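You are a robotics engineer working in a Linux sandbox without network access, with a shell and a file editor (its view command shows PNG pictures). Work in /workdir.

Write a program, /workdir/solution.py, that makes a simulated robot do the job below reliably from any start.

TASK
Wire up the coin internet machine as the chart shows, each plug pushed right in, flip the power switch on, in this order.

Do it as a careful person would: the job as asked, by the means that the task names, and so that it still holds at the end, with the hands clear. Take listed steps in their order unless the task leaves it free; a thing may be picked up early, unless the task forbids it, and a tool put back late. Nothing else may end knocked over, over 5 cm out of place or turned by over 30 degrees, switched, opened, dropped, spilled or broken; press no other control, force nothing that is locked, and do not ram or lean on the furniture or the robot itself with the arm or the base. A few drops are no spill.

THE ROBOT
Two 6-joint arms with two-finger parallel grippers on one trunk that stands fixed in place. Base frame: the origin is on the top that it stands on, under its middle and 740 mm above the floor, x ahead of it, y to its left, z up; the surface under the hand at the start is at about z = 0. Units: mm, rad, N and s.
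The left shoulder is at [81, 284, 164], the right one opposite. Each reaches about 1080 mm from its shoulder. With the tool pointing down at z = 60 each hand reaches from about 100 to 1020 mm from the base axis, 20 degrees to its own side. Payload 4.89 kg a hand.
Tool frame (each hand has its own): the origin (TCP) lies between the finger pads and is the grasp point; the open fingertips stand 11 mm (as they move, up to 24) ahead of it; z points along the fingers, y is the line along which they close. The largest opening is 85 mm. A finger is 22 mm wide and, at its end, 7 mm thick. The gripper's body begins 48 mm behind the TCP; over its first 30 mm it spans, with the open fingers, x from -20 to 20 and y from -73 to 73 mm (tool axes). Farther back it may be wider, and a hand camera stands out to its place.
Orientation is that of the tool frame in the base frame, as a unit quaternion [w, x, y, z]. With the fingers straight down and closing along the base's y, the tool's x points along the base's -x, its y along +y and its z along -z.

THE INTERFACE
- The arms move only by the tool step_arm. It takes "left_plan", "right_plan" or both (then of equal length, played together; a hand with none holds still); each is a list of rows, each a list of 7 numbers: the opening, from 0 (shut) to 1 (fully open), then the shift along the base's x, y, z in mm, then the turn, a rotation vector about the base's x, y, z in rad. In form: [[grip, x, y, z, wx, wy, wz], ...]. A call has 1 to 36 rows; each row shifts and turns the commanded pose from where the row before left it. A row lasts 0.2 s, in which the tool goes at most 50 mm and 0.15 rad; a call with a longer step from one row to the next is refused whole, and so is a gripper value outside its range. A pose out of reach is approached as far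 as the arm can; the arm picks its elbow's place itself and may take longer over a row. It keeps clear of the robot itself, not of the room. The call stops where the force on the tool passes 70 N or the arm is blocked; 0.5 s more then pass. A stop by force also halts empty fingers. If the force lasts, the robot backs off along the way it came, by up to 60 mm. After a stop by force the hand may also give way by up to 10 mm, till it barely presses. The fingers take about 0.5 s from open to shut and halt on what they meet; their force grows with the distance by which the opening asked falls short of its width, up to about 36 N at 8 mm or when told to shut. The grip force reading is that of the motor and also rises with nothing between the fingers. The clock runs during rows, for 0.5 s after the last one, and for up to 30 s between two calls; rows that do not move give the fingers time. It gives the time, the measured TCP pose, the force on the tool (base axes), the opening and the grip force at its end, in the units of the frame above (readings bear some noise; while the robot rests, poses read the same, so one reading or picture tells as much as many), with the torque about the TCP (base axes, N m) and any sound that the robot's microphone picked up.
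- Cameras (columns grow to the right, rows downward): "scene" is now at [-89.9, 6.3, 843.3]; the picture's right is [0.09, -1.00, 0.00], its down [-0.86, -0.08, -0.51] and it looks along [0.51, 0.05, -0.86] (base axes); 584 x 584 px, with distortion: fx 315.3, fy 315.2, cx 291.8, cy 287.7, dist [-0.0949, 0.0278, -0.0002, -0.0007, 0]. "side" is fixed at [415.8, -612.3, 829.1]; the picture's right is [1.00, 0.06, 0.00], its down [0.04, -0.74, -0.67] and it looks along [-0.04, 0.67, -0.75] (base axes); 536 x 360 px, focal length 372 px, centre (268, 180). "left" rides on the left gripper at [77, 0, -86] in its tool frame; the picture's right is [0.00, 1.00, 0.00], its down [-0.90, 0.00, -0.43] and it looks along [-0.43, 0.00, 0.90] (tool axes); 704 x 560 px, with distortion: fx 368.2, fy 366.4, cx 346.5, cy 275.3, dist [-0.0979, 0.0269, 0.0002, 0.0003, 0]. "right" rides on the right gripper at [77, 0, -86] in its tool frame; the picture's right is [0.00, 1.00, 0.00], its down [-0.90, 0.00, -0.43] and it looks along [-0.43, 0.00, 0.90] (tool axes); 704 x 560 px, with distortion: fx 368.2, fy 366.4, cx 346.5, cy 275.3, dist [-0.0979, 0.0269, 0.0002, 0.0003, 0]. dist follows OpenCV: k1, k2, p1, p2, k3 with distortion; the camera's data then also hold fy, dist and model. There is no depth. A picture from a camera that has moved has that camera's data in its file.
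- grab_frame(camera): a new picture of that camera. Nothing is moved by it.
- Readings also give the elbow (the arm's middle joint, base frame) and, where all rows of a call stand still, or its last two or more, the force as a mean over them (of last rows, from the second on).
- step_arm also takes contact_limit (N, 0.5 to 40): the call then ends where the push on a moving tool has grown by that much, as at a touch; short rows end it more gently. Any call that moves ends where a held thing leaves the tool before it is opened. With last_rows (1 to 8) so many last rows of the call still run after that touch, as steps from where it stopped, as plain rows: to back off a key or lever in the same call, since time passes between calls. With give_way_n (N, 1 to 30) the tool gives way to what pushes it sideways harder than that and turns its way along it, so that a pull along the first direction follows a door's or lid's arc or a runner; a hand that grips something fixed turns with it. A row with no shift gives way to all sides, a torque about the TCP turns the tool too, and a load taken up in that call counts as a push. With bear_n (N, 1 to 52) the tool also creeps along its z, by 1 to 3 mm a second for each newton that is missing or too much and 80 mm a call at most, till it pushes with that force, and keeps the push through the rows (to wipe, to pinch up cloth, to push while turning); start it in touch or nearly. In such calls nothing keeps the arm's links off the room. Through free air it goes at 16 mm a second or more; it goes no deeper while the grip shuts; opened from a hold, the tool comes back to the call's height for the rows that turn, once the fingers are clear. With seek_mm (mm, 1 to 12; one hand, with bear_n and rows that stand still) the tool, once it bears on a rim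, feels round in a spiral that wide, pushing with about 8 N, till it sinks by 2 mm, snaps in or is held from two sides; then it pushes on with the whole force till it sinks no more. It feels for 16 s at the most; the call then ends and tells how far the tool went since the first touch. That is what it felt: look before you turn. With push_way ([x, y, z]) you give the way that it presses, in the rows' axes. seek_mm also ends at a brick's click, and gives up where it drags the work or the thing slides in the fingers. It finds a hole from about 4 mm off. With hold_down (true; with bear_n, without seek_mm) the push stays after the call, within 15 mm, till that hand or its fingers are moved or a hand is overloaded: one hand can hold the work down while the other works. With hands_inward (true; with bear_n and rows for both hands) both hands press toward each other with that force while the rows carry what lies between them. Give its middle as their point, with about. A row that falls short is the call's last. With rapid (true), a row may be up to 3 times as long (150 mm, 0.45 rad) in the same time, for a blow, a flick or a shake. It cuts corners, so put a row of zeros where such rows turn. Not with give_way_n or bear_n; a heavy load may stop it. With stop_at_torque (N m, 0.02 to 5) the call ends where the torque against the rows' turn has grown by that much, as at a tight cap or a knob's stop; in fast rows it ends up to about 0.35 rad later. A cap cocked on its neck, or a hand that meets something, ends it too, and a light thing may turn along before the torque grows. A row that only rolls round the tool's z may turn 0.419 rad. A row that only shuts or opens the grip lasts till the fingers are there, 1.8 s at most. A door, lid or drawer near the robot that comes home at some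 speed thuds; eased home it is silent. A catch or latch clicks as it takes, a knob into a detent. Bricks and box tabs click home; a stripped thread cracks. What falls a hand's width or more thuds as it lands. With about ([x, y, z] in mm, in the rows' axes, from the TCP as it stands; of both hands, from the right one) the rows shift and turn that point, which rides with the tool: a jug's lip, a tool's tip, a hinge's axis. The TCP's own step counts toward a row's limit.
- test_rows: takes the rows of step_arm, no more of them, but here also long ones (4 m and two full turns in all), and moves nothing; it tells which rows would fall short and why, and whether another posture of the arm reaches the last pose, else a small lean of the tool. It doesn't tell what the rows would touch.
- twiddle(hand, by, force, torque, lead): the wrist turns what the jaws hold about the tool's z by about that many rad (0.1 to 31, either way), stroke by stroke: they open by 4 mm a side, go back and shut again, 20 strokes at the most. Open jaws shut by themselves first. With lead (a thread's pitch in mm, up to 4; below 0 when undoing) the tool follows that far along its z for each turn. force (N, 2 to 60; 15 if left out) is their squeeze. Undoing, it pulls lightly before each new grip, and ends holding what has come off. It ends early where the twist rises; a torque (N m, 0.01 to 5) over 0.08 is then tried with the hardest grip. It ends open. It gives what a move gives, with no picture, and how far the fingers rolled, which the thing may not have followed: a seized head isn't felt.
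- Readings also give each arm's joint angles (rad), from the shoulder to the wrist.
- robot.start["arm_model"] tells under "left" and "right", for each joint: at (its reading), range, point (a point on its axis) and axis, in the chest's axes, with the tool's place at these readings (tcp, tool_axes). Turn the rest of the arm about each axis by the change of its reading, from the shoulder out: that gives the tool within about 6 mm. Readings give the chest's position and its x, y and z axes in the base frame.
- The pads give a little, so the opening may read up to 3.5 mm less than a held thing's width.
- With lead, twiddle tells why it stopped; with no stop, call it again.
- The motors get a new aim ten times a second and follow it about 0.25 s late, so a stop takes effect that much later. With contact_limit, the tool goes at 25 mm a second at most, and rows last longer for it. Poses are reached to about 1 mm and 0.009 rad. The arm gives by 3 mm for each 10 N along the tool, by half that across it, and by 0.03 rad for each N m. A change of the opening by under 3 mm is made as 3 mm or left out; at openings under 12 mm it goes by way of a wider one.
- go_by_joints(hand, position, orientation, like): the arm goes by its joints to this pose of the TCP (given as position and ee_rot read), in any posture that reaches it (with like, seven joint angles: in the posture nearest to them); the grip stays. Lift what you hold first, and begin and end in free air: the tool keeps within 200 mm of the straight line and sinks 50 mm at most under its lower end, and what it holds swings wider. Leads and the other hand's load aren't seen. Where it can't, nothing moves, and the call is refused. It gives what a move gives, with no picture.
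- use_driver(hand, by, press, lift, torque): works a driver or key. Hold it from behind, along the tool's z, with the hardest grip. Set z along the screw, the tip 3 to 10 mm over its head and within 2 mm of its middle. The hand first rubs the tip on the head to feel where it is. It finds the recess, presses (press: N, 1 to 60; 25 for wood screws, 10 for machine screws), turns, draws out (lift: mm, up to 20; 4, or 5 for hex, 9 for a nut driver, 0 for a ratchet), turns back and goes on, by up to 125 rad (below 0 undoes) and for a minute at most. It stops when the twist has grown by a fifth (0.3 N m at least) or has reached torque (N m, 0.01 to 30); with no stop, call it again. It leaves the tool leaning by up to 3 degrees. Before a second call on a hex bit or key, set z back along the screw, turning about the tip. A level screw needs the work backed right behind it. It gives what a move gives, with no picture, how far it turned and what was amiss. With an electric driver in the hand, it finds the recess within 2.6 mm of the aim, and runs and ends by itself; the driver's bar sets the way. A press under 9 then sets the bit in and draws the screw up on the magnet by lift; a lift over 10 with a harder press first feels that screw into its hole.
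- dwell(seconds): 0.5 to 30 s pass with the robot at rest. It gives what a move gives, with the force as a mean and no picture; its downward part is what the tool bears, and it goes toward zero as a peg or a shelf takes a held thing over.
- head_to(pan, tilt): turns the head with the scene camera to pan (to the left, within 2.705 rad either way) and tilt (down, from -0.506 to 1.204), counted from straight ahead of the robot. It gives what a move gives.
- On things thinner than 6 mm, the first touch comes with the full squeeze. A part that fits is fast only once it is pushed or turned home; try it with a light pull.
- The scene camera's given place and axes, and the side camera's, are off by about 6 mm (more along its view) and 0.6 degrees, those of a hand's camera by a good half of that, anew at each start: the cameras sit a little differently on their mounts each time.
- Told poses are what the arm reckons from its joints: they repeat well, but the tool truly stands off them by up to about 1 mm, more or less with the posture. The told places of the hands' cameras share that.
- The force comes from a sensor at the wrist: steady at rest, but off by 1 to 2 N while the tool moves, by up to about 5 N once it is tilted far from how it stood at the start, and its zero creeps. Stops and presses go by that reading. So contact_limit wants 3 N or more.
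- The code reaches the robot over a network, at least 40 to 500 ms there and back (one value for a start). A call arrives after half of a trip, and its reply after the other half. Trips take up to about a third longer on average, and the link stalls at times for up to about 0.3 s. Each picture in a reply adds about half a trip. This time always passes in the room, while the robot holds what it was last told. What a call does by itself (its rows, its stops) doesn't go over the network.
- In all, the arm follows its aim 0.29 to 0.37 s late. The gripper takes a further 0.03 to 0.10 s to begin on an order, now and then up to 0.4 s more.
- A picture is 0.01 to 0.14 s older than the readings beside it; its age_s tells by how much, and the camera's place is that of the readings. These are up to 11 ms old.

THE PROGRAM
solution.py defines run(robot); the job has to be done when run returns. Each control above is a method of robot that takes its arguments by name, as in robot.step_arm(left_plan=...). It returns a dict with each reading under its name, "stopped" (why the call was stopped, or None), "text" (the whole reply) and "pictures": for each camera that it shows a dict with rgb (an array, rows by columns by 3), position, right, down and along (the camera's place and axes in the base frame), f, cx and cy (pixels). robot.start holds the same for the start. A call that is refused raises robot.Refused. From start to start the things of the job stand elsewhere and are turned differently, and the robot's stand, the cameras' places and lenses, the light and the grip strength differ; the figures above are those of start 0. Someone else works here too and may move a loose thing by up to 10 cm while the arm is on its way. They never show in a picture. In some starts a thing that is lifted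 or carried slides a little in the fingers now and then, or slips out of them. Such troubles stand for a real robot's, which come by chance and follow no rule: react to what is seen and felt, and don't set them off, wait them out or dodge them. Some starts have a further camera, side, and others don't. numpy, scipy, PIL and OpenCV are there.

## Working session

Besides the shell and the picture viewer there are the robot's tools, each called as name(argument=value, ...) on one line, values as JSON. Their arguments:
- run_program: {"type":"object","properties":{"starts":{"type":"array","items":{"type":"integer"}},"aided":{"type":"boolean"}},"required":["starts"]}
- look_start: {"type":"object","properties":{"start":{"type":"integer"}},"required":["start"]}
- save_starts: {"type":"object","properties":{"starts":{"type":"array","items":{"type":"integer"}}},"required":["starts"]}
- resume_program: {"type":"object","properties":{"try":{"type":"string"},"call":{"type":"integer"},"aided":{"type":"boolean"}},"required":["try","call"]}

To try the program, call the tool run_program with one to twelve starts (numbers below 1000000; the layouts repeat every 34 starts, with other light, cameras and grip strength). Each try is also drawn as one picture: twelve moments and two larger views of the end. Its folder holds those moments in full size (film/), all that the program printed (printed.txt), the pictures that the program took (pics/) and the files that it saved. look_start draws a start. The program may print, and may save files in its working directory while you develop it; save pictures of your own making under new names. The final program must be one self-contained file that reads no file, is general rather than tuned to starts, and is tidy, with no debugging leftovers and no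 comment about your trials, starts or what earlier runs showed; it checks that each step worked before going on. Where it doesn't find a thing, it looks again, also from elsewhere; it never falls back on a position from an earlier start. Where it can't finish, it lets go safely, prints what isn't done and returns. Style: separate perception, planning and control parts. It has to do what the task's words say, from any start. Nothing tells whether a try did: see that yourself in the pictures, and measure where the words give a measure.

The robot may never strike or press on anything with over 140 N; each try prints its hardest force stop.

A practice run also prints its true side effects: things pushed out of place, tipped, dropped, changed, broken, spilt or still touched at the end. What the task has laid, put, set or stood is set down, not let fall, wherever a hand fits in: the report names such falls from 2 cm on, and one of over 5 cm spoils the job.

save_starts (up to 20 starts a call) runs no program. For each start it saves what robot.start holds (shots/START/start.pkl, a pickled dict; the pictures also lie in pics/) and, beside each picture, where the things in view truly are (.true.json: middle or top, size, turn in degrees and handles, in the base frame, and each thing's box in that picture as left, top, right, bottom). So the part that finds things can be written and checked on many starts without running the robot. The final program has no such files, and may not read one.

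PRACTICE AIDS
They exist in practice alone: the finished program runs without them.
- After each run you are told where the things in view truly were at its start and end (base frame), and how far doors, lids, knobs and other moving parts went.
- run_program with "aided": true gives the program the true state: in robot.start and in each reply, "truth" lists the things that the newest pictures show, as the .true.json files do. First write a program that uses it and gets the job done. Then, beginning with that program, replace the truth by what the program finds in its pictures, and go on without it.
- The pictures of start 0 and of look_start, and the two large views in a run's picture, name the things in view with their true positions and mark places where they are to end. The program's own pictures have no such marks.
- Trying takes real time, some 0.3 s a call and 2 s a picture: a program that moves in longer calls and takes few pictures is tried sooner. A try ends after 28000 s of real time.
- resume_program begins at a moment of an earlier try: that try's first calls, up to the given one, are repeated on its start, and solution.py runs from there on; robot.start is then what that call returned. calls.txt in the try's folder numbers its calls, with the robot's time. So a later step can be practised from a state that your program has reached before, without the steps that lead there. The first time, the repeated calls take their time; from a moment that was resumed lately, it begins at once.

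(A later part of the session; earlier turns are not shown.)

```bash
cd /workdir/runs/026_start17022; python - <<'E'
import cv2,numpy as np
ims=[]
for n in ('109','120','187','206'):
    im=cv2.imread(f'pics/{n}_left.png')
    im=im[150:450,190:510] if n!='187' else im[90:390,190:510]
    im=cv2.resize(im,None,fx=1.25,fy=1.25,interpolation=cv2.INTER_CUBIC); cv2.putText(im,n,(4,20),0,.7,(255,0,255),2); ims.append(im)
cv2.imwrite('/workdir/tmp/a.png',np.hstack(ims))
E
```

```text
(no output)
```

View /workdir/tmp/a.png

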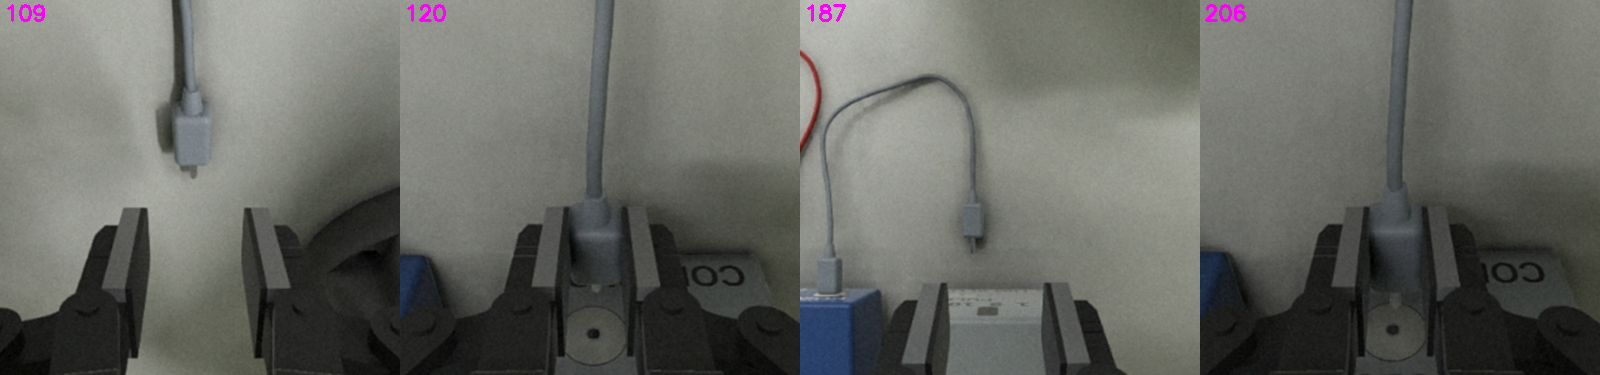

